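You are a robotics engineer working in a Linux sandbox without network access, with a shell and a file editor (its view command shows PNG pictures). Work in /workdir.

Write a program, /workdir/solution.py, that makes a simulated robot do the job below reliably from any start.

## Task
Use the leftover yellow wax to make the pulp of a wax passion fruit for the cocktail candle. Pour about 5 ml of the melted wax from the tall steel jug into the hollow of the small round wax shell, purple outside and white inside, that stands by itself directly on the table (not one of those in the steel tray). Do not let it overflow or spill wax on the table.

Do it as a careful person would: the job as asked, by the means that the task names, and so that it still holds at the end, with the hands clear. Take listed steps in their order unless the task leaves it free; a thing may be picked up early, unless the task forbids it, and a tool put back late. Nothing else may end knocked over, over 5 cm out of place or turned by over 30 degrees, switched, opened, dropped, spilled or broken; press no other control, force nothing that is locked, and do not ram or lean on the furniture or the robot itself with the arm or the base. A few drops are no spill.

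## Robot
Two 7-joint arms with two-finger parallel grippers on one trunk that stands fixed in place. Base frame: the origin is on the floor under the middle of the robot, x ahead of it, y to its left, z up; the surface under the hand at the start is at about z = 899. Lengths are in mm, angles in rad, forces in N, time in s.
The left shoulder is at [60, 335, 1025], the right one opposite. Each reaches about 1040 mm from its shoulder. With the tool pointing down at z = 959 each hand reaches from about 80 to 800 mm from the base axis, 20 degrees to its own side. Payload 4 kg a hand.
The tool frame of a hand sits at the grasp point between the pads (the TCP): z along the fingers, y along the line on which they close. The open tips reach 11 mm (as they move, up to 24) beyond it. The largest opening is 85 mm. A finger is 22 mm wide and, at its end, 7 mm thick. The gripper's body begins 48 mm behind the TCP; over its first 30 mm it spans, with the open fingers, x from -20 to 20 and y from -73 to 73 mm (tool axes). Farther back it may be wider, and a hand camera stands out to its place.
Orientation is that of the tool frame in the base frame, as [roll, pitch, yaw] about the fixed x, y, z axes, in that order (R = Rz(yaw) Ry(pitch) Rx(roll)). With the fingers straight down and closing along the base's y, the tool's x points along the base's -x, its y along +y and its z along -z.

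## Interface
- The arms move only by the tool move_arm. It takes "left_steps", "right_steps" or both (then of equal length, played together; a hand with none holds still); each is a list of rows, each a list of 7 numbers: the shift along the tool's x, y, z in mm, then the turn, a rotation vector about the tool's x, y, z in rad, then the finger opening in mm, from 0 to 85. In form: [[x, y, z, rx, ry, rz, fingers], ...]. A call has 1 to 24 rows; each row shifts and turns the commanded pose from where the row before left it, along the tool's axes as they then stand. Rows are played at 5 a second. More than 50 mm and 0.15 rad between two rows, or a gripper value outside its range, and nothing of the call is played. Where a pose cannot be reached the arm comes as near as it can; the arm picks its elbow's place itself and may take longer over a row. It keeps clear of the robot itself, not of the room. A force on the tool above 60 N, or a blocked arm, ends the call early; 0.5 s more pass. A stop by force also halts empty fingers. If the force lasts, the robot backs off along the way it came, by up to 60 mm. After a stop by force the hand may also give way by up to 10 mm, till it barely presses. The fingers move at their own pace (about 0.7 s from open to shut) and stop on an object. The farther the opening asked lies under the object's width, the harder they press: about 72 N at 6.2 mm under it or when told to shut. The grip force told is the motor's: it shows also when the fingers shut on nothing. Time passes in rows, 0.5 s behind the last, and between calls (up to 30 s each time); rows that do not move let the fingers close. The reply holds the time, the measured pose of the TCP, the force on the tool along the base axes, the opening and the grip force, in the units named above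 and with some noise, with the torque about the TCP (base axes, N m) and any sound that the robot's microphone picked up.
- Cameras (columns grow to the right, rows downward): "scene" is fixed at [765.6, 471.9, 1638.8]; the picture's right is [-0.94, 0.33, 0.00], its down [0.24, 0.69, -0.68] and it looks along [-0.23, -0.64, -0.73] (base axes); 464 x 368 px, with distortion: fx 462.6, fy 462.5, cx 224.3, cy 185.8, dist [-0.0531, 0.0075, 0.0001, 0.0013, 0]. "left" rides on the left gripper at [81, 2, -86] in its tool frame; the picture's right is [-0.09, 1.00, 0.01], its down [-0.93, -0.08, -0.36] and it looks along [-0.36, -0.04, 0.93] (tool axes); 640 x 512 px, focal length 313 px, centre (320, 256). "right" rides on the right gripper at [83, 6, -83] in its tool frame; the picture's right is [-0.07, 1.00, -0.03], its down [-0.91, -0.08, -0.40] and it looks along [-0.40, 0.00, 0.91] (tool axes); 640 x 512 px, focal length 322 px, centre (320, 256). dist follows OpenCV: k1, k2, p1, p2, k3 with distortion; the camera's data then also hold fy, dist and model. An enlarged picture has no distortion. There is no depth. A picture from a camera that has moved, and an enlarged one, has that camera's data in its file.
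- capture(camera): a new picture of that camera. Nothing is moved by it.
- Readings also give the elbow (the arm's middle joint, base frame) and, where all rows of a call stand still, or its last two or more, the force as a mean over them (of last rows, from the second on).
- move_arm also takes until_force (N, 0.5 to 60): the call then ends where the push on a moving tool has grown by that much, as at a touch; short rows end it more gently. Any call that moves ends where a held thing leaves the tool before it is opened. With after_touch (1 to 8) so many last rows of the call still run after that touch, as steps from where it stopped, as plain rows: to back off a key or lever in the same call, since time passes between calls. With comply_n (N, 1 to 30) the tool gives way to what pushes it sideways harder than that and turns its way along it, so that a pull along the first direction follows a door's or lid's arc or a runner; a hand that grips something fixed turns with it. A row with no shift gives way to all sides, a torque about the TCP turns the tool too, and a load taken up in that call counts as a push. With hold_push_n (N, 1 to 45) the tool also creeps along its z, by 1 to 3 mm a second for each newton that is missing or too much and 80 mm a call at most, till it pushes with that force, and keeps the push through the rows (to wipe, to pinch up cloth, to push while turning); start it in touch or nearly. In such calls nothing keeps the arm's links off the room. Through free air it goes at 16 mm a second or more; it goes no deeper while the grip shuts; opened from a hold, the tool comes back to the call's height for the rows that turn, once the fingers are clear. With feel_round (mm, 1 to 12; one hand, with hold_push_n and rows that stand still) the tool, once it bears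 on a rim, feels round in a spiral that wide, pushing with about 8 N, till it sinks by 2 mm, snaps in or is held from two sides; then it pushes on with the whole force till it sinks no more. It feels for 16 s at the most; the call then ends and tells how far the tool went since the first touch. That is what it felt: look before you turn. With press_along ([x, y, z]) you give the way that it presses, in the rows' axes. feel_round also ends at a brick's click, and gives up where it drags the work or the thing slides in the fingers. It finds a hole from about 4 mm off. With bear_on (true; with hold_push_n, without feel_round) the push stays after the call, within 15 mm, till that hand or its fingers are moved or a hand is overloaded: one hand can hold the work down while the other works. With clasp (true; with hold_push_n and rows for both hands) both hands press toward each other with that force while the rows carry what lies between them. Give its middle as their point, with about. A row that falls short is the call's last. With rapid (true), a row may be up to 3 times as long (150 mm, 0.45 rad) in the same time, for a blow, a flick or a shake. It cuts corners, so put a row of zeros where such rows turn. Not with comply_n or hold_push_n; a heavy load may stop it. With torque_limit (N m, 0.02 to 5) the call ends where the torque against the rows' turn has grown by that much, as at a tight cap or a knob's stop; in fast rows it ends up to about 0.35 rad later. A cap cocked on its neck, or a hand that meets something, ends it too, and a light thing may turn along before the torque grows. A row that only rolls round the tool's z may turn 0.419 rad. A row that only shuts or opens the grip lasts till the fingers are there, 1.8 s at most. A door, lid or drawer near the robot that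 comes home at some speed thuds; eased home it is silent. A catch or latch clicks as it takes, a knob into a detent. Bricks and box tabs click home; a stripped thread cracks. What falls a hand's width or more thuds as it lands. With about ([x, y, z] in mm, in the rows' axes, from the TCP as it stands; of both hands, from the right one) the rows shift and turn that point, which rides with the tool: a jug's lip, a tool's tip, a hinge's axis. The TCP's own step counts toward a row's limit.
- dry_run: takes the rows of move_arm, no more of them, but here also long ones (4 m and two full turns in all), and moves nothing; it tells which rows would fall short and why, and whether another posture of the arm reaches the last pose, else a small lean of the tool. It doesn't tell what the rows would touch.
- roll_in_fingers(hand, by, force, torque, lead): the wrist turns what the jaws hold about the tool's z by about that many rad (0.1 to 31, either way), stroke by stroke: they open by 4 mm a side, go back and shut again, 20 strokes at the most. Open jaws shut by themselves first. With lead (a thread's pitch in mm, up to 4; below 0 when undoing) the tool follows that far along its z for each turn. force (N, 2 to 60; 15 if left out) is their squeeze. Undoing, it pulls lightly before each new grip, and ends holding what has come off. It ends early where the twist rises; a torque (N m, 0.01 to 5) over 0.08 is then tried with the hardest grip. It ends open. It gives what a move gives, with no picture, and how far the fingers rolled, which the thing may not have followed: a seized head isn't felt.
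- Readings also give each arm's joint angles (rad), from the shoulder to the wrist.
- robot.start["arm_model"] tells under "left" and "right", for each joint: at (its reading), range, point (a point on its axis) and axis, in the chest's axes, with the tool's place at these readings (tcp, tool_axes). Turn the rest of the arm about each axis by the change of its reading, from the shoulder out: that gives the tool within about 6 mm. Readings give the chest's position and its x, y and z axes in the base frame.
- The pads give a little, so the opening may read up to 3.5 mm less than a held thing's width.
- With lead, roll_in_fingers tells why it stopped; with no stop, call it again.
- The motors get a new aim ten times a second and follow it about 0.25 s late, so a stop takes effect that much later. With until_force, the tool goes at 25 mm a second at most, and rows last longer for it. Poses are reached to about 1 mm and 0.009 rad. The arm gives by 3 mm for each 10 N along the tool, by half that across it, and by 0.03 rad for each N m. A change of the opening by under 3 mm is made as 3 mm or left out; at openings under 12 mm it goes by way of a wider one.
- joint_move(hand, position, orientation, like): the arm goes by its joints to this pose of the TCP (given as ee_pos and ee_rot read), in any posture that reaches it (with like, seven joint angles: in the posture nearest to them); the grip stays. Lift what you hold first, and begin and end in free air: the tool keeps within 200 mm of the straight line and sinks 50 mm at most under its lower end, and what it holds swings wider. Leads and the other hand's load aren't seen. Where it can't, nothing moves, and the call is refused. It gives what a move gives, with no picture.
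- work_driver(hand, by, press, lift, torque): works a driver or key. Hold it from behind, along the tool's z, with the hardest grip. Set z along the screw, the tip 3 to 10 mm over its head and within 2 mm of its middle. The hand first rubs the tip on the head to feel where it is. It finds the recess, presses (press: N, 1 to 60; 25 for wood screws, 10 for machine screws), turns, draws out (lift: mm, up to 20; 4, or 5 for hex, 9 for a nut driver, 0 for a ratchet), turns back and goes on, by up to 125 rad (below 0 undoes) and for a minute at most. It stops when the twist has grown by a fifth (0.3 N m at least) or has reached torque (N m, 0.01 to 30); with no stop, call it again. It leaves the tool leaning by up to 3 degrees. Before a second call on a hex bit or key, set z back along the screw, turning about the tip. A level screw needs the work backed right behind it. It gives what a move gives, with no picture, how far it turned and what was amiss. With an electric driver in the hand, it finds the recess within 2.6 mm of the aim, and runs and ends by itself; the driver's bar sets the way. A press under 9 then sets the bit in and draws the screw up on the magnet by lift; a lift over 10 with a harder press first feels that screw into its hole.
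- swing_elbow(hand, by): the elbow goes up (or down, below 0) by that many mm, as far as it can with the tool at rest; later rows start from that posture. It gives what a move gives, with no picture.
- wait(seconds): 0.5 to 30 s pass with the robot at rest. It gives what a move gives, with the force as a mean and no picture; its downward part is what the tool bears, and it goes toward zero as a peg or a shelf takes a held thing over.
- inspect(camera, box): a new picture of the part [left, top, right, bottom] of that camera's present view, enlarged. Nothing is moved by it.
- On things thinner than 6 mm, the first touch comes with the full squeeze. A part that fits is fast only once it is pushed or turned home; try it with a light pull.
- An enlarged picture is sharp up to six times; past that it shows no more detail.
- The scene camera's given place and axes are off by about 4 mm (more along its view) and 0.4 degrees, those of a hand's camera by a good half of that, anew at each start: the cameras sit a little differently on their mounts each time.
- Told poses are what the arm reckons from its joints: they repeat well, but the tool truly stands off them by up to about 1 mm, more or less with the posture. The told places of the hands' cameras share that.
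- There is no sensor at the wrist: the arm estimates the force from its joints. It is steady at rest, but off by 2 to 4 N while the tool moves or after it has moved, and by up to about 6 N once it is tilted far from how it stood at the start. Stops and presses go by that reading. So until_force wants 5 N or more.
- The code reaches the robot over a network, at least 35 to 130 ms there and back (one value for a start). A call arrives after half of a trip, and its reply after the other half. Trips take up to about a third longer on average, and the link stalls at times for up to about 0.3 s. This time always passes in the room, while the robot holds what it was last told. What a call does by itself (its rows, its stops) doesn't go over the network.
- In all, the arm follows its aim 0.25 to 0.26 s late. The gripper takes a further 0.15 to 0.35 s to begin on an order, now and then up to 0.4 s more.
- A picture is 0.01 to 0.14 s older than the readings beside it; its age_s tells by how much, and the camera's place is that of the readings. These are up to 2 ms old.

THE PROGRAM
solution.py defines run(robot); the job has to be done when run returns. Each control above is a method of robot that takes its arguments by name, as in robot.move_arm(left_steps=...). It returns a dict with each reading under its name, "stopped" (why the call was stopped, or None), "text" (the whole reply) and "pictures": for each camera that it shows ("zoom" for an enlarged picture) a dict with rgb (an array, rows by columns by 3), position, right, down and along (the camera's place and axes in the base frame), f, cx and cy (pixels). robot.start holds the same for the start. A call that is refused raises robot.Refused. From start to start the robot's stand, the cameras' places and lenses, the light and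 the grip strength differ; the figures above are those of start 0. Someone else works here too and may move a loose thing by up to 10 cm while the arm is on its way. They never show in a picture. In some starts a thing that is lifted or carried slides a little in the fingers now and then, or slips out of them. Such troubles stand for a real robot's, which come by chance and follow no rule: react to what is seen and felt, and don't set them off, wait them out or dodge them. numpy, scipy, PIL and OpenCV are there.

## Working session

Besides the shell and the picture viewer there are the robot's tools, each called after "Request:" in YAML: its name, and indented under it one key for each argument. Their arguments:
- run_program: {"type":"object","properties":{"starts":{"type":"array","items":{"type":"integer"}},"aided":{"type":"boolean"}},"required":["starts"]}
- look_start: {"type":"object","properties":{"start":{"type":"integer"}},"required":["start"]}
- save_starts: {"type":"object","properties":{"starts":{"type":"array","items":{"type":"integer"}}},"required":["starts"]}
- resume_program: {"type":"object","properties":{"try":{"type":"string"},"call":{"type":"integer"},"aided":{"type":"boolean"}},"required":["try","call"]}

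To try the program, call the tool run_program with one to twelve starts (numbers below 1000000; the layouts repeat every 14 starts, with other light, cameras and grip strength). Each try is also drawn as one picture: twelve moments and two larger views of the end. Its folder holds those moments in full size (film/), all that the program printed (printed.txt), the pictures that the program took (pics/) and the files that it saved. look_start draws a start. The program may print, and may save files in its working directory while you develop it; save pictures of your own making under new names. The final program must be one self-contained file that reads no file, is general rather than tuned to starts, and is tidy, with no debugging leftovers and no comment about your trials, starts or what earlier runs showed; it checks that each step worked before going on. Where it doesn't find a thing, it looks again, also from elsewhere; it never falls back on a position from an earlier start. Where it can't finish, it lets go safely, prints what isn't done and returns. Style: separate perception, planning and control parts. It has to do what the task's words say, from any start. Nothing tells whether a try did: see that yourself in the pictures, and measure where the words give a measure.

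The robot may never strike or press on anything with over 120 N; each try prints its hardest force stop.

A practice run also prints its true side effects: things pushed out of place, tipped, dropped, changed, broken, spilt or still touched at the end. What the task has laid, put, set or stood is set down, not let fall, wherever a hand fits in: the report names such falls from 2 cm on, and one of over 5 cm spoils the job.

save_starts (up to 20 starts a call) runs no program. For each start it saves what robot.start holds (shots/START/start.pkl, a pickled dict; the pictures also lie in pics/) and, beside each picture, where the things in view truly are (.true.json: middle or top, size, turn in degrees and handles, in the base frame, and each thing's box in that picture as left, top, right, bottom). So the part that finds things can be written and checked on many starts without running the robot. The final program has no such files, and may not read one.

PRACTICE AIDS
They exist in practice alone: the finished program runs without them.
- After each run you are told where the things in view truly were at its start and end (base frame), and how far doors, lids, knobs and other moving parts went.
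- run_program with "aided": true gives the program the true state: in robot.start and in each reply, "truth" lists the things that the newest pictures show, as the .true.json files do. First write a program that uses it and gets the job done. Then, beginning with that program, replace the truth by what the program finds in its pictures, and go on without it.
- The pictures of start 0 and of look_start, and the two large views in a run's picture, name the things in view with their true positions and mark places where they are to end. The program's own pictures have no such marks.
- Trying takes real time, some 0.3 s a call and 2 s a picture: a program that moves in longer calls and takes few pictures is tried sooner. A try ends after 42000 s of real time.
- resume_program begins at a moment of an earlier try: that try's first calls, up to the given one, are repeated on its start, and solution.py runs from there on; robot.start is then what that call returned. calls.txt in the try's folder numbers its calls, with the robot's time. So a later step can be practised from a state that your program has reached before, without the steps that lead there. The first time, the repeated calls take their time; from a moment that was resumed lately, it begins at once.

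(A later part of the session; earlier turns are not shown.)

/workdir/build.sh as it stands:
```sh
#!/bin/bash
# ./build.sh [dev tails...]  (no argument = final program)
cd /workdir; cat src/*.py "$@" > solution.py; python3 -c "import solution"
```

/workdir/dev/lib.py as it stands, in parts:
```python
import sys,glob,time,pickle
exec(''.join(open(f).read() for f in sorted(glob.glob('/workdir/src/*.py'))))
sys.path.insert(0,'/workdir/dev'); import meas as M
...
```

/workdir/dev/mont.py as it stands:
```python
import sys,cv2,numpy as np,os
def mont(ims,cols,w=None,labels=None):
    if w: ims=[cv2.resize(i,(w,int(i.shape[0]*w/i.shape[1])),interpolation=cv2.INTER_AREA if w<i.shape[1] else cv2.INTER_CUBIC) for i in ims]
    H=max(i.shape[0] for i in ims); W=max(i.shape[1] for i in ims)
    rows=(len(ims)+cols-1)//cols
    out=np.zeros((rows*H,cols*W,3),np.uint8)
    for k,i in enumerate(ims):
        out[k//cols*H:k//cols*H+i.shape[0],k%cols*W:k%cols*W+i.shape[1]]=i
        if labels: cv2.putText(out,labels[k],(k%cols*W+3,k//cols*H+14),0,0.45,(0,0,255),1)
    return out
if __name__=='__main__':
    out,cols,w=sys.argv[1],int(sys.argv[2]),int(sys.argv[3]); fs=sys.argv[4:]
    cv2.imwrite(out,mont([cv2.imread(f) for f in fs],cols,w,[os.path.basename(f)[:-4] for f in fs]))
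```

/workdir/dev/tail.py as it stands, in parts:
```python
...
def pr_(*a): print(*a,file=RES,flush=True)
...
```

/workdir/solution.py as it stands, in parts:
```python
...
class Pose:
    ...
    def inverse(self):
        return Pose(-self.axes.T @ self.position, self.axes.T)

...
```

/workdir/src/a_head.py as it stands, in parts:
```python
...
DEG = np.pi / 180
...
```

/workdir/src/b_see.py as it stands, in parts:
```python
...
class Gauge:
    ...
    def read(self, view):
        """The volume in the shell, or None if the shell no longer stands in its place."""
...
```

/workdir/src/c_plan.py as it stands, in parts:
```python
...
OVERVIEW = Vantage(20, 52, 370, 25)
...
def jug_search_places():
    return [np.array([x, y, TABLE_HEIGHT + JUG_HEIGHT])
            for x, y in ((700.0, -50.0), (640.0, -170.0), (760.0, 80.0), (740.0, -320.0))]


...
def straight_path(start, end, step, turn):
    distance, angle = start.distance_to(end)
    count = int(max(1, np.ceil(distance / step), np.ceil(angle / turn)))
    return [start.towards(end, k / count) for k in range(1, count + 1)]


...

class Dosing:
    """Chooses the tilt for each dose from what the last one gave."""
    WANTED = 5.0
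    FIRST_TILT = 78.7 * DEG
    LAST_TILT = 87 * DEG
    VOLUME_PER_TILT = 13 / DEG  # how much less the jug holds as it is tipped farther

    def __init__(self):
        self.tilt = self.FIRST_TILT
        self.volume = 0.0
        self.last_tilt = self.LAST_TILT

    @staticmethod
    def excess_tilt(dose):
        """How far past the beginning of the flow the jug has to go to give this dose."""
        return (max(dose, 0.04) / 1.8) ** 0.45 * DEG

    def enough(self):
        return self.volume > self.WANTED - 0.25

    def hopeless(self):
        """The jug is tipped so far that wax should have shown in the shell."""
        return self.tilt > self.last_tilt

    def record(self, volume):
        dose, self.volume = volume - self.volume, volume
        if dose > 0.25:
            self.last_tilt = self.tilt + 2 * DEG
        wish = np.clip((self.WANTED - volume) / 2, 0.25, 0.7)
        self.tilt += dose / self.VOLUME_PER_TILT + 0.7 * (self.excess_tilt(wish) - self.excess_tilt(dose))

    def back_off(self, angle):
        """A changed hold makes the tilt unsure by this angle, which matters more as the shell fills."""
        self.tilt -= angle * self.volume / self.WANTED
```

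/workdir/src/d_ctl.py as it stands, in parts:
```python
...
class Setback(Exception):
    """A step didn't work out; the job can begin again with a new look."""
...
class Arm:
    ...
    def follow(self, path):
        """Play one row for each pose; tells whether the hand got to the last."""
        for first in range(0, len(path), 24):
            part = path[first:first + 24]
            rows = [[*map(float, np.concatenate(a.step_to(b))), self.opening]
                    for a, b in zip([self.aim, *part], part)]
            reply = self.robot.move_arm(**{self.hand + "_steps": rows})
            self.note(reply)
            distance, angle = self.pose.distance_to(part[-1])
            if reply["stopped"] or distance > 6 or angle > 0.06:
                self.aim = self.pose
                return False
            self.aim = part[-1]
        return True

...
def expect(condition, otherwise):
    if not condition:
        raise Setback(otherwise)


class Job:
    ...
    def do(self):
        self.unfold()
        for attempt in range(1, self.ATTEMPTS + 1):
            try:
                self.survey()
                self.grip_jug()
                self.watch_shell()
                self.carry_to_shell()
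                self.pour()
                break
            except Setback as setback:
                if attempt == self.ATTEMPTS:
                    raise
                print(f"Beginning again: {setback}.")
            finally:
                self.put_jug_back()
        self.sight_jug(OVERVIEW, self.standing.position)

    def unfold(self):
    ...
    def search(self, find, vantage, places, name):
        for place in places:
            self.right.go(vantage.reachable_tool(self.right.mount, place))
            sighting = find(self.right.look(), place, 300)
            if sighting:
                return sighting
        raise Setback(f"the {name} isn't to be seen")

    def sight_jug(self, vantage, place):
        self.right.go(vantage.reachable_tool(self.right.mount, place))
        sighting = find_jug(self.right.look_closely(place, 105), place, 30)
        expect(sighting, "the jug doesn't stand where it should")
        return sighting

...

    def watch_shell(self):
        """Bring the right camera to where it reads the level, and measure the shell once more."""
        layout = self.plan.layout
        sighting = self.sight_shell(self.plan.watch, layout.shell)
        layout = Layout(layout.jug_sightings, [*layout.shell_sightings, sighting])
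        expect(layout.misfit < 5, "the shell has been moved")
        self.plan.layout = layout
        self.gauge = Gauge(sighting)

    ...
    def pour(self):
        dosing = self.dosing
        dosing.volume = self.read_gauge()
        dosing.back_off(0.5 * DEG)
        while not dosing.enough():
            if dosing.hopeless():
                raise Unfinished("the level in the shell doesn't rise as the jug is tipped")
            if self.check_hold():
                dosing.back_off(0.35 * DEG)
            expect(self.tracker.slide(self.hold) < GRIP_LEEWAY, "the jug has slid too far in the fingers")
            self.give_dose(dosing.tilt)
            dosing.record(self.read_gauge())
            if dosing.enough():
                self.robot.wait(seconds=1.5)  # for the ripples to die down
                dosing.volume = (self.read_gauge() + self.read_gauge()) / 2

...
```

```bash
cd /workdir && ls runs dev && cat dev/tail.py && cat dev/sum.py
```

```text
dev:
R.pkl
base.py
ex1.py
ex2.py
ex3.py
ex4.py
ex5.py
ex6.py
ex7.py
ex8.py
gauge2.py
head.py
k1.py
lib.py
meas.py
mont.py
show.py
sum.py
t1.py
t10.py
t11.py
t12.py
t13.py
t14.py
t15.py
t16.py
t17.py
t18.py
t2.py
t3.py
t4.py
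t5.py
t6.py
t7.py
t8.py
t9.py
tail.py
x1.py
x2.py
x3.py
x4.py
x5.py

runs:
002_start0
003_start0
003_start3
004_start0
005_start0
005_start14
006_start14
007_start1
007_start14
007_start2
007_start3
007_start4
008_start1
008_start14
008_start2
008_start3
009_start0
010_start19
010_start20
010_start21
010_start22
010_start23
010_start24
010_start25
010_start26
010_start27
010_start29
013_start20
013_start24
014_start20
015_start30
015_start31
015_start32
015_start33
015_start34
015_start35
015_start36
015_start37
015_start38
015_start39
015_start40
015_start41
016_start20
017_start12
017_start4
018_start12
018_start4
019_start12
020_start11
020_start13
020_start7
020_start9
021_start42
021_start43
021_start44
021_start45
022_start19
022_start21
022_start27
022_start42
022_start43
022_start44


# ---- development logger (not part of the final program)
import pickle, sys, inspect as _ins, time as _time
LOG=[]; RES=open('res.txt','w'); ST={}
np.set_printoptions(suppress=True,precision=1,linewidth=200)
def pr_(*a): print(*a,file=RES,flush=True)
def _thing(name):
    t=ST.get('truth')
    if isinstance(t,dict): t=t['things']
    for a in t or []:
        if a['name']==name: return a
class Proxy:
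    def __init__(s,r): s.r=r; s.start=r.start; s.Refused=r.Refused; ST['truth']=r.start.get('truth'); ST['read']=r.start
    def __getattr__(s,n):
        def call(**k):
            rep=getattr(s.r,n)(**k)
            if rep.get('truth'): ST['truth']=rep['truth']
            if 'left_ee_pos' in rep:
                ST['read']=rep
                if rep['stopped'] or 'short' in rep['text'] or 'sound' in rep['text']: pr_('!!',n,rep['stopped'],[l for l in rep['text'].split('\n') if not l.startswith(('left_','right_','chest'))])
            for c,p in rep['pictures'].items():
                f=sys._getframe(); names=[]
                while f: names.append(f.f_code.co_name); f=f.f_back
                p=dict(p); p['name']='%03d_%s'%(len(LOG),[x for x in names if x not in('call','look','look_closely','look_from')][0]); p['cam']=c; p['truth']=rep.get('truth')
                p['read']={a:b for a,b in ST['read'].items() if a not in('pictures','truth','arm_model','text')}; LOG.append(p)
            return rep
        return call
def _wrap(cls,name,after):
    f=getattr(cls,name)
    def g(self,*a,**k):
        try: r=f(self,*a,**k)
        except Exception as e: pr_('EXC',name,repr(e)); raise
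        try: after(self,r,*a)
        except Exception as e: pr_('logerr',name,repr(e))
        return r
    setattr(cls,name,g)
def _lay(j,r):
    l=j.plan.layout; t=_thing('steel pouring jug'); s=_thing('wax fruit shell')
    pr_('layout t%.0f'%ST['read']['clock'],l.jug.position,round(l.heading/DEG,1),l.shell,'misfit %.1f size %.3f'%(l.misfit,l.size),'e',l.unknowns[5:8],'psi',round(j.plan.heading/DEG),j.plan.watch.heading,'q',[round(s.quality,2) for s in l.jug_sightings],'h',[round(float(s.heading/DEG),1) for s in l.jug_sightings],'candles',*[c[:2] for c in j.dbg])
    if t and s: pr_('  ERR jug',l.jug.position-(np.array(t['handles'][0])+tilted(t['yaw']*DEG)@[93.3,0,55]),round(l.heading/DEG-t['yaw'],1),'shell',l.shell-s['centre']-[0,0,10.6])
    pr_('  qR',np.round(ST['read']['right_joint angles'],1),'qL',np.round(ST['read']['left_joint angles'],1))
def _hold(j,r):
    g=j.hold.inverse(); t=_thing('steel pouring jug')
    pr_('hold',r,g.position,Rotation.from_matrix(GRIP_AXES@j.hold.axes).as_rotvec()/DEG,'d',j.tracker.dbg[0].tolist(),j.tracker.dbg[1],'w',j.left.width,*(['true',j.left.pose.inverse().apply(t['handles'][0])-j.hold.apply([-93.3,0,-55])] if t else []))
def _tilt(j):
    jug=j.left.pose@j.hold; return np.arccos(jug.axes[2,2])/DEG,tilted(j.plan.heading).T@(jug.apply(LIP)-j.plan.layout.shell)
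def _ease(j,r,*a): ST['brink']=_tilt(j)
_wrap(Job,'survey',_lay); _wrap(Job,'watch_shell',_lay); _wrap(Job,'grip_jug',_hold); _wrap(Job,'check_hold',_hold); _wrap(Job,'ease_jug',_ease)
_wrap(Job,'check_jug',lambda j,r,*a:pr_('check_jug',r.position-j.plan.layout.jug.position))
_wrap(Job,'read_gauge',lambda j,r:pr_('P %.2f %.2f brink %.2f'%(j.dosing.tilt/DEG,r,ST['brink'][0]+PULSE_TILT/DEG-j.dosing.tilt/DEG),ST['brink'][1],*j.gauge.dbg,'t%.0f'%ST['read']['clock'],LOG[-1]['name'][:3]))
def _end(j,r):
    if j.gauge: pr_('END',j.gauge.read(j.right.look_closely(j.gauge.place,45)),'t%.0f'%ST['read']['clock'])
_wrap(Job,'pour',lambda j,r:pr_('END %.2f t%.0f'%(j.dosing.volume,ST['read']['clock'])))
def top(j,r):
    j.right.go(OVER_SHELL.reachable_tool(j.right.mount,j.plan.layout.shell)); j.right.look_closely(j.plan.layout.shell,75)
_wrap(Job,'do',top)
_run=run
def run(robot):
    try: _run(Proxy(robot))
    finally: pickle.dump(LOG,open('log.pkl','wb'))
import sys,re,pickle,cv2,os
sys.path.insert(0,'/workdir/dev')
from mont import mont
ims=[];names=[]
for d in sys.argv[2:]:
    print('##',d); P=[]
    def flush():
        if P:
            k=max(0,next((i for i,p in enumerate(P) if float(p[1])>0),len(P))-1)
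            print('  P(%d)'%len(P),' '.join('%s:%s'%p for p in P[k:])); P.clear()
    for l in open(d+'/res.txt'):
        l=l.rstrip()
        if l.startswith('P '): P.append(tuple(l.split()[1:3]))
        elif l.startswith('hold True'):
            v=eval(re.search(r' d (\[.*?\])',l).group(1))
            if P or max(map(abs,v))>1.8: flush(); print('  slide',v,l.split(']')[3][:6])
        elif l.startswith('check_jug'):
            v=[float(x) for x in l[11:-1].split()]
            if max(map(abs,v))>2.5: print(' ',l)
        elif l.startswith('layout'):
            if float(l.split('misfit')[1].split()[0])>3.2: print(' ',l[:130])
        elif l.startswith(('!!','EXC','END','logerr','>>')): flush(); print(' ',l[:170])
    flush()
    for p in pickle.load(open(d+'/log.pkl','rb')):
        if re.search(sys.argv[1],p['name']): ims.append(p['rgb'][:,:,::-1].copy()); names.append(d.split('start')[1]+' '+p['name'])
if ims: n=min(len(ims),4 if len(ims)>6 else 3); cv2.imwrite('/workdir/view/a.png',mont(ims,n,350 if n==4 else 420,names))
```

```bash
cd /workdir && python3 dev/sum.py 'top' runs/022* 2>&1 | cut -c1-400 | head -80
```

```text
## runs/022_start19
  P(1) 78.70:0.00
  slide [0.38, 0.01, -0.28, -0.07, -0.04, -0.06]  0.54 
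  P(2) 79.03:0.00
  slide [-0.53, 0.05, -3.85, -0.09, 0.14, 0.18]  0.54 
  P(3) 80.03:0.00
  slide [-0.61, -0.01, -6.44, -0.06, 0.16, 0.25]  0.53 
  P(3) 80.69:0.00 81.02:1.59
  slide [-0.74, -0.03, -8.44, -0.06, 0.17, 0.26]  0.54 
  P(7) 80.83:1.50 81.15:3.16 81.06:4.30 80.92:4.24 81.13:4.98 81.01:4.98 81.01:4.98
  END 4.98 t154
  slide [-1.16, -0.14, -7.97, 0.0, 0.73, -0.31]  0.5 w
## runs/022_start21
  P(14) 80.03:0.00 80.36:0.84 80.38:1.50 80.45:2.59 80.43:3.16 80.51:3.64 80.62:5.15 80.37:4.81 80.37:4.81
  END 4.81 t138
## runs/022_start27
  P(1) 78.70:0.00
  slide [0.23, 0.05, 0.2, -0.01, -0.14, 0.47]  0.53 
  P(6) 80.36:0.00
  slide [0.24, 0.09, 0.49, 0.03, -0.23, 0.97]  0.5 w
  P(10) 81.35:0.00 81.68:1.63 81.60:3.05 81.53:3.26 81.74:4.35 81.59:4.81 81.54:4.92 81.54:4.98
  END 4.95 t153
## runs/022_start42
  P(1) 78.70:0.00
  slide [-1.14, -0.01, 0.36, -0.0, 0.03, 0.45]  0.51 
  P(20) 81.68:0.00 82.01:1.41 81.95:2.44 81.95:2.69 82.13:2.84 82.37:3.64 82.40:4.47 82.27:4.64 82.33:5.39 82.20:5.39 82.20:5.39
  END 5.39 t176
## runs/022_start43
  P(2) 78.70:0.00
  slide [0.36, 0.18, 0.15, 0.01, 0.25, 0.82]  0.51 
  P(18) 82.01:0.00 82.35:1.45 82.28:1.45 82.61:3.32 82.50:4.47 82.31:4.24 82.52:5.04 82.38:4.86 82.38:4.92
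  END 4.89 t173
## runs/022_start44
  slide [-2.09, 0.18, -1.67, -0.0, 0.61, 1.51]  0.47 
  P(1) 78.70:0.00
  slide [-0.81, -0.01, -5.01, -0.01, 0.02, 1.01]  0.51 
  P(7) 80.69:0.00
  slide [-0.98, -0.08, -5.25, -0.04, -0.26, 1.37]  0.49 
  P(2) 81.35:0.00
  slide [-0.9, -0.14, -10.39, -0.13, 0.2, 1.03]  0.48 
  EXC pour Setback('the jug has slid too far in the fingers')
  slide [-1.94, -0.16, -10.01, -0.04, 0.3, 1.49]  0.46 
  slide [-1.56, -0.14, -9.76, -0.09, 0.85, 0.96]  0.45 
  P(1) 81.68:0.00
  slide [-0.03, 0.14, -0.65, -0.02, -0.67, 0.49]  0.48 
  P(7) 81.68:2.59 81.52:2.90 81.68:3.16 81.86:4.02 81.82:4.98 81.65:4.92 81.65:4.92
  END 4.92 t221
```

```bash
cd /workdir && cat > dev/t19.py <<'EOF'
import numpy as np
rng=np.random.default_rng(0)
ex=lambda d,fl:(max(d,fl)/1.8)**0.45
def sim(gain,cap,floor,wmax,wmin,stop,first=0.33,tn=0.15,gn=0.17):
    onset=rng.uniform(79.5,81.5); tilt=78.7; v=0; g=0; n=0; big=0; flowing=False
    while True:
        e=tilt+rng.normal(0,tn)-onset; d=1.8*max(e,0)**(1/0.45); v+=d; onset+=d/13; n+=1; big=max(big,d)
        r=0 if v<0.7 else v+rng.normal(0,gn*min(1,0.3+d))
        dose=r-g; g=r
        wish=np.clip((5-r)/2,wmin,wmax)
        step=gain*(ex(wish,floor)-ex(dose,floor))
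        if r==0: step=first
        else: step=min(step,cap)
        tilt+=dose/13+step
        if g>stop:
            g=v+rng.normal(0,0.06)
            if g>stop: return v,n,big
        if n>100: return v,n,big
for args in [(0.7,9,0.04,0.7,0.25,4.75),(0.7,0.15,0.04,0.7,0.25,4.75),(0.7,0.12,0.04,0.6,0.2,4.75),(0.7,0.1,0.04,0.6,0.2,4.7),(0.5,0.12,0.04,0.6,0.2,4.7),(0.8,0.1,0.04,0.5,0.2,4.7),(0.7,0.12,0.04,0.6,0.2,4.7,0.25),(0.7,0.12,0.04,0.6,0.2,4.7,0.2)]:
    R=np.array([sim(*args) for _ in range(4000)])
    print(args,'v %.2f p99 %.2f max %.2f >6: %.3f n %.1f big %.2f p99 %.2f'%(R[:,0].mean(),np.percentile(R[:,0],99),R[:,0].max(),(R[:,0]>6).mean(),R[:,1].mean(),R[:,2].mean(),np.percentile(R[:,2],99)))
EOF
python3 dev/t19.py
```

```text
(0.7, 9, 0.04, 0.7, 0.25, 4.75) v 5.17 p99 6.32 max 8.29 >6: 0.028 n 14.1 big 1.56 p99 3.00
(0.7, 0.15, 0.04, 0.7, 0.25, 4.75) v 5.13 p99 6.08 max 7.41 >6: 0.015 n 14.4 big 1.48 p99 2.78
(0.7, 0.12, 0.04, 0.6, 0.2, 4.75) v 5.10 p99 6.02 max 6.89 >6: 0.010 n 15.3 big 1.43 p99 2.83
(0.7, 0.1, 0.04, 0.6, 0.2, 4.7) v 5.05 p99 5.95 max 6.75 >6: 0.009 n 15.4 big 1.40 p99 2.77
(0.5, 0.12, 0.04, 0.6, 0.2, 4.7) v 5.10 p99 6.11 max 6.96 >6: 0.016 n 14.5 big 1.44 p99 2.80
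(0.8, 0.1, 0.04, 0.5, 0.2, 4.7) v 5.02 p99 5.89 max 7.92 >6: 0.006 n 16.7 big 1.34 p99 2.91
(0.7, 0.12, 0.04, 0.6, 0.2, 4.7, 0.25) v 5.06 p99 6.04 max 6.89 >6: 0.012 n 17.9 big 1.31 p99 2.41
(0.7, 0.12, 0.04, 0.6, 0.2, 4.7, 0.2) v 5.06 p99 6.00 max 6.96 >6: 0.010 n 20.5 big 1.25 p99 2.28
```

```bash
cd /workdir && python3 - <<'EOF'
import re
p='src/c_plan.py'; s=open(p).read()
old=s[s.index('class Dosing:'):]
new='''class Dosing:
    """Chooses the tilt for each dose from what the last one gave."""
    WANTED = 5.0
    FIRST_TILT = 79 * DEG
    LAST_TILT = 87 * DEG
    VOLUME_PER_TILT = 13 / DEG  # how much less the jug holds as it is tipped farther
    SEEKING_STEP = 0.3 * DEG  # till the first wax shows
    LARGEST_STEP = 0.12 * DEG  # from then on

    def __init__(self):
        self.tilt = self.FIRST_TILT
        self.volume = 0.0
        self.last_tilt = self.LAST_TILT

    @staticmethod
    def excess_tilt(dose):
        """How far past the beginning of the flow the jug has to go to give this dose."""
        return (max(dose, 0.04) / 1.8) ** 0.45 * DEG

    def enough(self):
        return self.volume > self.WANTED - 0.3

    def hopeless(self):
        """The jug is tipped so far that wax should have shown in the shell."""
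        return self.tilt > self.last_tilt

    def record(self, volume):
        dose, self.volume = volume - self.volume, volume
        if volume == 0:
            self.tilt += self.SEEKING_STEP
            return
        if dose > 0.25:
            self.last_tilt = self.tilt + 2 * DEG
        wish = np.clip((self.WANTED - volume) / 2, 0.2, 0.6)
        correction = 0.7 * (self.excess_tilt(wish) - self.excess_tilt(dose))
        self.tilt += dose / self.VOLUME_PER_TILT + min(correction, self.LARGEST_STEP)

    def back_off(self, angle):
        """A changed hold makes the tilt unsure by this angle, which matters more as the shell fills."""
        self.tilt -= angle * (0.4 + 0.6 * self.volume / self.WANTED)

'''
open(p,'w').write(s.replace(old,new)+'\n')
p='src/d_ctl.py'; s=open(p).read()
s=s.replace('''        """Play one row for each pose; tells whether the hand got to the last."""
''','''        """Play a row for each pose, or more for a long step; tells whether the hand got to the last."""
        path = [pose for a, b in zip([self.aim, *path], path) for pose in straight_path(a, b, 45.0, 0.14)]
''')
s=s.replace("dosing.back_off(0.5 * DEG)","dosing.back_off(0.8 * DEG)")
s=s.replace('''        self.sight_jug(OVERVIEW, self.standing.position)
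''','''        self.check_jug_stands()
''')
s=s.replace('''    def watch_shell(self):''','''    def check_jug_stands(self):
        place = self.plan.layout.jug.position
        jug = self.search(find_jug, OVERVIEW, [place, *jug_search_places()], "jug")
        expect(np.linalg.norm((jug.place - place)[:2]) < 40, "the jug isn't back in its place")

    def watch_shell(self):''')
s=s.replace('''"the jug doesn't stand where it should"''','''"the jug isn't where it was seen"''')
open(p,'w').write(s)
EOF
tail -8 src/c_plan.py; head -5 src/d_ctl.py
cat > dev/x6.py <<'EOF'

# inject setbacks at several points to exercise the recovery paths
_n={}
def _inject(name,when,cond=lambda j:True):
    f=getattr(Job,name)
    def g(self,*a,**k):
        r=f(self,*a,**k)
        if cond(self):
            _n[name]=_n.get(name,0)+1
            if _n[name] in when: pr_('>> inject',name,_n[name]); raise Setback('injected '+name)
        return r
    setattr(Job,name,g)
_inject('check_jug',(1,3,6))
_inject('watch_shell',(1,))
_inject('check_hold',(1,))
_inject('read_gauge',(1,),lambda j:j.dosing.volume>2.5)
EOF
./build.sh dev/tail.py dev/x6.py
```

```text
        correction = 0.7 * (self.excess_tilt(wish) - self.excess_tilt(dose))
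        self.tilt += dose / self.VOLUME_PER_TILT + min(correction, self.LARGEST_STEP)

    def back_off(self, angle):
        """A changed hold makes the tilt unsure by this angle, which matters more as the shell fills."""
        self.tilt -= angle * (0.4 + 0.6 * self.volume / self.WANTED)



# ------------------------------------------------------------------- control

class Setback(Exception):
    """A step didn't work out; the job can begin again with a new look."""
```

Request:
run_program:
  starts: [46,47,48]
  aided: true

```text
start 46: the program ran to its end; ended at 508 s after 288 calls; force stops 0; side effects: none; picture: runs/023_start46/film.png
truly, at the start (base frame, mm): steel pouring jug middle [666.0, -97.0, 985.0], turned 29.0 degrees; wax fruit shell middle [783.0, -7.0, 918.0], turned -94.0 degrees; waxy teaspoon middle [513.0, -222.0, 913.0], turned 16.0 degrees; cardboard wick holder middle [797.0, 134.0, 1073.0], turned -112.0 degrees; cocktail glass candle middle [794.0, 134.0, 1010.0], turned -112.0 degrees; kitchen scale middle [650.0, 463.0, 916.0], turned -48.0 degrees
truly, at the end (base frame, mm): steel pouring jug middle [665.0, -95.0, 985.0], turned 31.0 degrees; wax fruit shell middle [783.0, -7.0, 918.0], turned -94.0 degrees; cardboard wick holder middle [797.0, 134.0, 1073.0], turned -112.0 degrees; cocktail glass candle middle [794.0, 134.0, 1010.0], turned -112.0 degrees; garland stem middle [919.0, 30.0, 936.0], turned to 0.0 degrees (shut 0.0, open 70.0); silk flower garland middle [905.0, -48.0, 932.0], turned -94.0 degrees; garland stem middle [911.0, -124.0, 937.0], turned to -0.0 degrees (shut 0.0, open 70.0); garland stem middle [918.0, 114.0, 933.0], turned to 0.4 degrees (shut 0.0, open 70.0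); garland stem middle [902.0, -194.0, 932.0], turned to 0.1 degrees (shut 0.0, open 70.0); garland stem middle [935.0, 195.0, 932.0], turned to 0.0 degrees (shut 0.0, open 70.0); garland stem middle [897.0, -273.0, 937.0], turned to -0.0 degrees (shut 0.0, open 70.0); kitchen scale middle [650.0, 463.0, 916.0], turned -48.0 degrees; waxy teaspoon middle [513.0, -222.0, 913.0], turned 16.0 degrees; garland stem middle [935.0, 292.0, 935.0], turned to -0.4 degrees (shut 0.0, open 70.0); garland stem middle [882.0, -338.0, 932.0], turned to 0.6 degrees (shut 0.0, open 70.0); garland stem middle [932.0, 346.0, 935.0], turned to -0.0 degrees (shut 0.0, open 70.0)
truly, parts that move: kitchen scale tare button slides from 0 (shut) to 2 (open) mm: -0 at the start, -0 to -0 on the way, -0 at the end; garland stem turns from 0 (shut) to 70 (open) degrees: -0 at the start, -0 to -0 on the way, -0 at the end; garland stem turns from 0 (shut) to 70 (open) degrees: 0.1 at the start, 0.1 to 0.1 on the way, 0.1 at the end; garland stem turns from 0 (shut) to 70 (open) degrees: 0 at the start, 0 to 0 on the way, 0 at the end; garland stem turns from 0 (shut) to 70 (open) degrees: -0 at the start, -0 to -0 on the way, -0 at the end; garland stem turns from 0 (shut) to 70 (open) degrees: 0.4 at the start, 0.4 to 0.4 on the way, 0.4 at the end; garland stem turns from 0 (shut) to 70 (open) degrees: 0.6 at the start, 0.6 to 0.6 on the way, 0.6 at the end; garland stem turns from 0 (shut) to 70 (open) degrees: 0 at the start, 0 to 0 on the way, 0 at the end
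Beginning again: injected check_jug.
Beginning again: injected check_jug.
Beginning again: injected check_jug.
Beginning again: injected watch_shell.
Beginning again: injected check_hold.
Beginning again: injected read_gauge.
Poured about 4.7 ml of wax into the shell and put the jug back.

start 47: the program ran to its end; ended at 520 s after 294 calls; force stops 0; side effects: none; picture: runs/023_start47/film.png
truly, at the start (base frame, mm): steel pouring jug middle [741.0, -45.0, 973.0], turned 38.0 degrees; wax fruit shell middle [833.0, 37.0, 906.0], turned -75.0 degrees; waxy teaspoon middle [683.0, -198.0, 902.0], turned 28.0 degrees
truly, at the end (base frame, mm): steel pouring jug middle [737.0, -47.0, 973.0], turned 38.0 degrees; wax fruit shell middle [833.0, 37.0, 906.0], turned -75.0 degrees; cardboard wick holder middle [925.0, 173.0, 1062.0], turned -51.0 degrees; cocktail glass candle middle [924.0, 171.0, 998.0], turned -51.0 degrees; garland stem middle [977.0, 91.0, 925.0], turned to 0.0 degrees (shut 0.0, open 70.0); silk flower garland middle [971.0, 11.0, 921.0], turned -88.0 degrees; garland stem middle [985.0, -65.0, 926.0], turned to 0.0 degrees (shut 0.0, open 70.0); garland stem middle [967.0, 175.0, 922.0], turned to 0.4 degrees (shut 0.0, open 70.0); garland stem middle [984.0, -137.0, 921.0], turned to 0.1 degrees (shut 0.0, open 70.0); waxy teaspoon middle [683.0, -198.0, 902.0], turned 28.0 degrees; garland stem middle [975.0, 259.0, 920.0], turned to 0.0 degrees (shut 0.0, open 70.0); garland stem middle [988.0, -217.0, 926.0], turned to -0.0 degrees (shut 0.0, open 70.0); garland stem middle [964.0, 356.0, 924.0], turned to -0.4 degrees (shut 0.0, open 70.0); garland stem middle [980.0, -284.0, 921.0], turned to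 0.6 degrees (shut 0.0, open 70.0); kitchen scale middle [631.0, 492.0, 905.0], turned -85.0 degrees
truly, parts that move: kitchen scale tare button slides from 0 (shut) to 2 (open) mm: -0 at the start, -0 to -0 on the way, -0 at the end; garland stem turns from 0 (shut) to 70 (open) degrees: 0 at the start, 0 to 0 on the way, 0 at the end; garland stem turns from 0 (shut) to 70 (open) degrees: 0.1 at the start, 0.1 to 0.1 on the way, 0.1 at the end; garland stem turns from 0 (shut) to 70 (open) degrees: 0 at the start, 0 to 0 on the way, 0 at the end; garland stem turns from 0 (shut) to 70 (open) degrees: -0 at the start, -0 to -0 on the way, -0 at the end; garland stem turns from 0 (shut) to 70 (open) degrees: 0.4 at the start, 0.4 to 0.4 on the way, 0.4 at the end; garland stem turns from 0 (shut) to 70 (open) degrees: 0.6 at the start, 0.6 to 0.6 on the way, 0.6 at the end; garland stem turns from 0 (shut) to 70 (open) degrees: 0 at the start, 0 to 0 on the way, 0 at the end
Beginning again: injected check_jug.
Beginning again: injected check_jug.
Beginning again: injected check_jug.
Beginning again: injected watch_shell.
Beginning again: injected check_hold.
Beginning again: injected read_gauge.
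Poured about 5.2 ml of wax into the shell and put the jug back.

start 48: the program ran to its end; ended at 472 s after 268 calls; force stops 0; side effects: none; picture: runs/023_start48/film.png
truly, at the start (base frame, mm): steel pouring jug middle [725.0, -168.0, 968.0], turned 38.0 degrees; wax fruit shell middle [818.0, -89.0, 901.0], turned -78.0 degrees; waxy teaspoon middle [574.0, -309.0, 897.0], turned -53.0 degrees; kitchen scale tare button middle [599.0, 364.0, 910.0], slid to -0.0 (shut 0.0, open 2.0)
truly, at the end (base frame, mm): steel pouring jug middle [717.0, -168.0, 968.0], turned 39.0 degrees; wax fruit shell middle [818.0, -89.0, 901.0], turned -78.0 degrees; cardboard wick holder middle [874.0, 31.0, 1057.0], turned -48.0 degrees; cocktail glass candle middle [873.0, 29.0, 993.0], turned -48.0 degrees; silk flower garland middle [947.0, -118.0, 916.0], turned -94.0 degrees; garland stem middle [961.0, -38.0, 920.0], turned to 0.0 degrees (shut 0.0, open 70.0); garland stem middle [953.0, -196.0, 922.0], turned to 0.0 degrees (shut 0.0, open 70.0); garland stem middle [944.0, -268.0, 916.0], turned to 0.1 degrees (shut 0.0, open 70.0); garland stem middle [960.0, 47.0, 917.0], turned to 0.4 degrees (shut 0.0, open 70.0); garland stem middle [939.0, -349.0, 921.0], turned to 0.0 degrees (shut 0.0, open 70.0); waxy teaspoon middle [574.0, -309.0, 897.0], turned -53.0 degrees; garland stem middle [924.0, -416.0, 916.0], turned to 0.6 degrees (shut 0.0, open 70.0); garland stem middle [977.0, 230.0, 920.0], turned to -0.4 degrees (shut 0.0, open 70.0)
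truly, parts that move: kitchen scale tare button slides from 0 (shut) to 2 (open) mm: -0 at the start, -0 to -0 on the way, -0 at the end; garland stem turns from 0 (shut) to 70 (open) degrees: 0 at the start, 0 to 0 on the way, 0 at the end; garland stem turns from 0 (shut) to 70 (open) degrees: 0.1 at the start, 0.1 to 0.1 on the way, 0.1 at the end; garland stem turns from 0 (shut) to 70 (open) degrees: 0 at the start, 0 to 0 on the way, 0 at the end; garland stem turns from 0 (shut) to 70 (open) degrees: 0 at the start, 0 to 0 on the way, 0 at the end; garland stem turns from 0 (shut) to 70 (open) degrees: 0.6 at the start, 0.6 to 0.6 on the way, 0.6 at the end; garland stem turns from 0 (shut) to 70 (open) degrees: 0.4 at the start, 0.4 to 0.4 on the way, 0.4 at the end; garland stem turns from 0 (shut) to 70 (open) degrees: 0 at the start, 0 to 0 on the way, 0 at the end
Beginning again: injected check_jug.
Beginning again: injected check_jug.
Beginning again: injected check_jug.
Beginning again: injected watch_shell.
Beginning again: injected check_hold.
Beginning again: injected read_gauge.
Poured about 4.8 ml of wax into the shell and put the jug back.
```

```bash
cd /workdir && python3 dev/sum.py 'top' runs/023* 2>&1 | cut -c1-300 | grep -v -e '>>' -e EXC | head -60
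```

```text
## runs/023_start46
  P(1) 79.00:0.00
  slide [0.34, -0.01, -0.16, -0.02, -0.02, 0.25]  0.48 
  P(4) 79.44:0.00
  slide [0.26, 0.04, -0.3, -0.04, -0.13, 0.75]  0.49 
  P(11) 80.80:0.00 81.10:0.95 81.07:1.19 81.21:1.96 81.22:2.34 81.33:2.95 81.37:3.48
  P(11) 81.37:3.37 80.73:3.37 80.85:3.26 80.96:3.32 81.09:3.32 81.21:3.64 81.34:4.07 81.38:4.41 81.39:4.75 81.34:4.75 81.34:4.69
  END 4.72 t474
## runs/023_start47
  P(9) 80.78:0.00
  slide [0.34, 0.12, -0.33, -0.04, 0.07, 0.32]  0.5 w
  P(3) 80.94:1.28 80.87:2.84 80.76:3.05
  P(6) 80.76:3.00 80.15:3.10 80.28:3.10 80.40:3.10 80.52:3.10 80.64:3.53
  slide [0.26, 0.12, -0.33, -0.01, -0.15, 0.37]  0.5 w
  P(7) 80.44:3.58 80.57:4.19 80.54:4.58 80.49:4.69 80.55:5.21 80.45:5.15 80.45:5.15
  END 5.15 t488
## runs/023_start48
  !! move_arm None ['clock: 39.9', 'right hand out of reach, approached as far as the arm can: row 7 (row 7: joint 1, 6 at its end (1 is at the shoulder); short by 5.0 mm a
  !! move_arm None ['clock: 68.2', 'right hand out of reach, approached as far as the arm can: row 7 (row 7: joint 1, 6 at its end (1 is at the shoulder); short by 5.0 mm a
  !! move_arm None ['clock: 99.7', 'right hand out of reach, approached as far as the arm can: row 7 (row 7: joint 1, 6 at its end (1 is at the shoulder); short by 5.0 mm a
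  !! move_arm None ['clock: 141.7', 'right hand out of reach, approached as far as the arm can: row 7 (row 7: joint 1, 6 at its end (1 is at the shoulder); short by 5.0 mm 
  !! move_arm None ['clock: 162.0', 'right hand out of reach, approached as far as the arm can: row 6 (row 6: joint 1 at its end (1 is at the shoulder); short by 8.0 mm and
  !! move_arm None ['clock: 187.7', 'right hand out of reach, approached as far as the arm can: row 7 (row 7: joint 1, 6 at its end (1 is at the shoulder); short by 4.0 mm 
  !! move_arm None ['clock: 208.1', 'right hand out of reach, approached as far as the arm can: row 6 (row 6: joint 1 at its end (1 is at the shoulder); short by 9.0 mm and
  !! move_arm None ['clock: 242.3', 'right hand out of reach, approached as far as the arm can: row 7 (row 7: joint 1, 6 at its end (1 is at the shoulder); short by 4.0 mm 
  !! move_arm None ['clock: 262.9', 'right hand out of reach, approached as far as the arm can: row 6 (row 6: joint 1 at its end (1 is at the shoulder); short by 11.0 mm an
  P(5) 79.58:0.00
  slide [0.46, 0.06, -0.39, -0.01, -0.19, 0.17]  0.49 
  P(5) 79.74:0.00 80.04:0.70 80.06:2.39 79.94:2.79 80.04:3.58
  !! move_arm None ['clock: 371.8', 'right hand out of reach, approached as far as the arm can: row 7 (row 7: joint 1, 6 at its end (1 is at the shoulder); short by 4.0 mm 
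  !! move_arm None ['clock: 392.6', 'right hand out of reach, approached as far as the arm can: row 6 (row 6: joint 1 at its end (1 is at the shoulder); short by 11.0 mm an
  P(2) 80.04:3.48 79.39:3.53
  slide [0.27, 0.03, -0.23, -0.1, -0.33, 0.24]  0.48 
  P(6) 79.22:3.53 79.34:4.07 79.36:4.24 79.48:4.86 79.35:4.81 79.35:4.81
  END 4.81 t438
```

View /workdir/view/a.png

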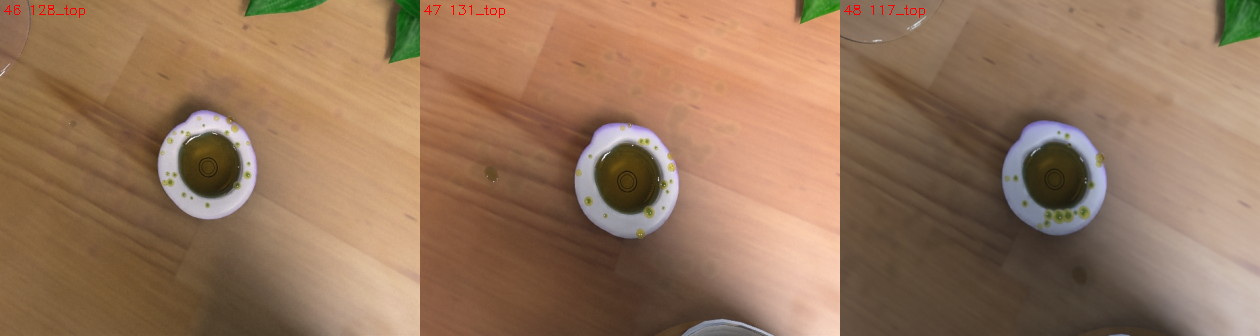

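```bash
cd /workdir && mkdir -p dev/src_dbg && cp src/*.py dev/src_dbg/ && sed -i '/self\.dbg/d' src/*.py && sed -i 's/FIRST_TILT = 79 \* DEG/FIRST_TILT = 78.4 * DEG/' src/c_plan.py && python3 - <<'EOF'
import re,glob
fs=sorted(glob.glob('/workdir/src/*.py'))
for i,f in enumerate(fs):
    s=open(f).read().strip('\n')+'\n'
    open(f,'w').write(s+('\n\n' if i<len(fs)-1 else ''))
p='/workdir/dev/tail.py'; s=open(p).read()
s=s.replace(",'candles',*[c[:2] for c in j.dbg]","").replace(",*j.gauge.dbg","")
s=s.replace("'d',j.tracker.dbg[0].tolist(),j.tracker.dbg[1]","'d',np.round(np.r_[(j.hold@j.tracker.first_hold.inverse()).position,Rotation.from_matrix((j.hold@j.tracker.first_hold.inverse()).axes).as_rotvec()/DEG],2).tolist(),0.0")
open(p,'w').write(s)
EOF
./build.sh && grep -n -i -E 'dbg|debug|truth|open\(|pickle|trial|start [0-9]' solution.py; awk 'length>120' solution.py; python3 -m pyflakes solution.py 2>&1 | head; wc -l solution.py; md5sum solution.py
```

```text
python3.13: No module named pyflakes
922 solution.py
93fa9cac6858c7eed89e5b7043d6dc3e  solution.py
```

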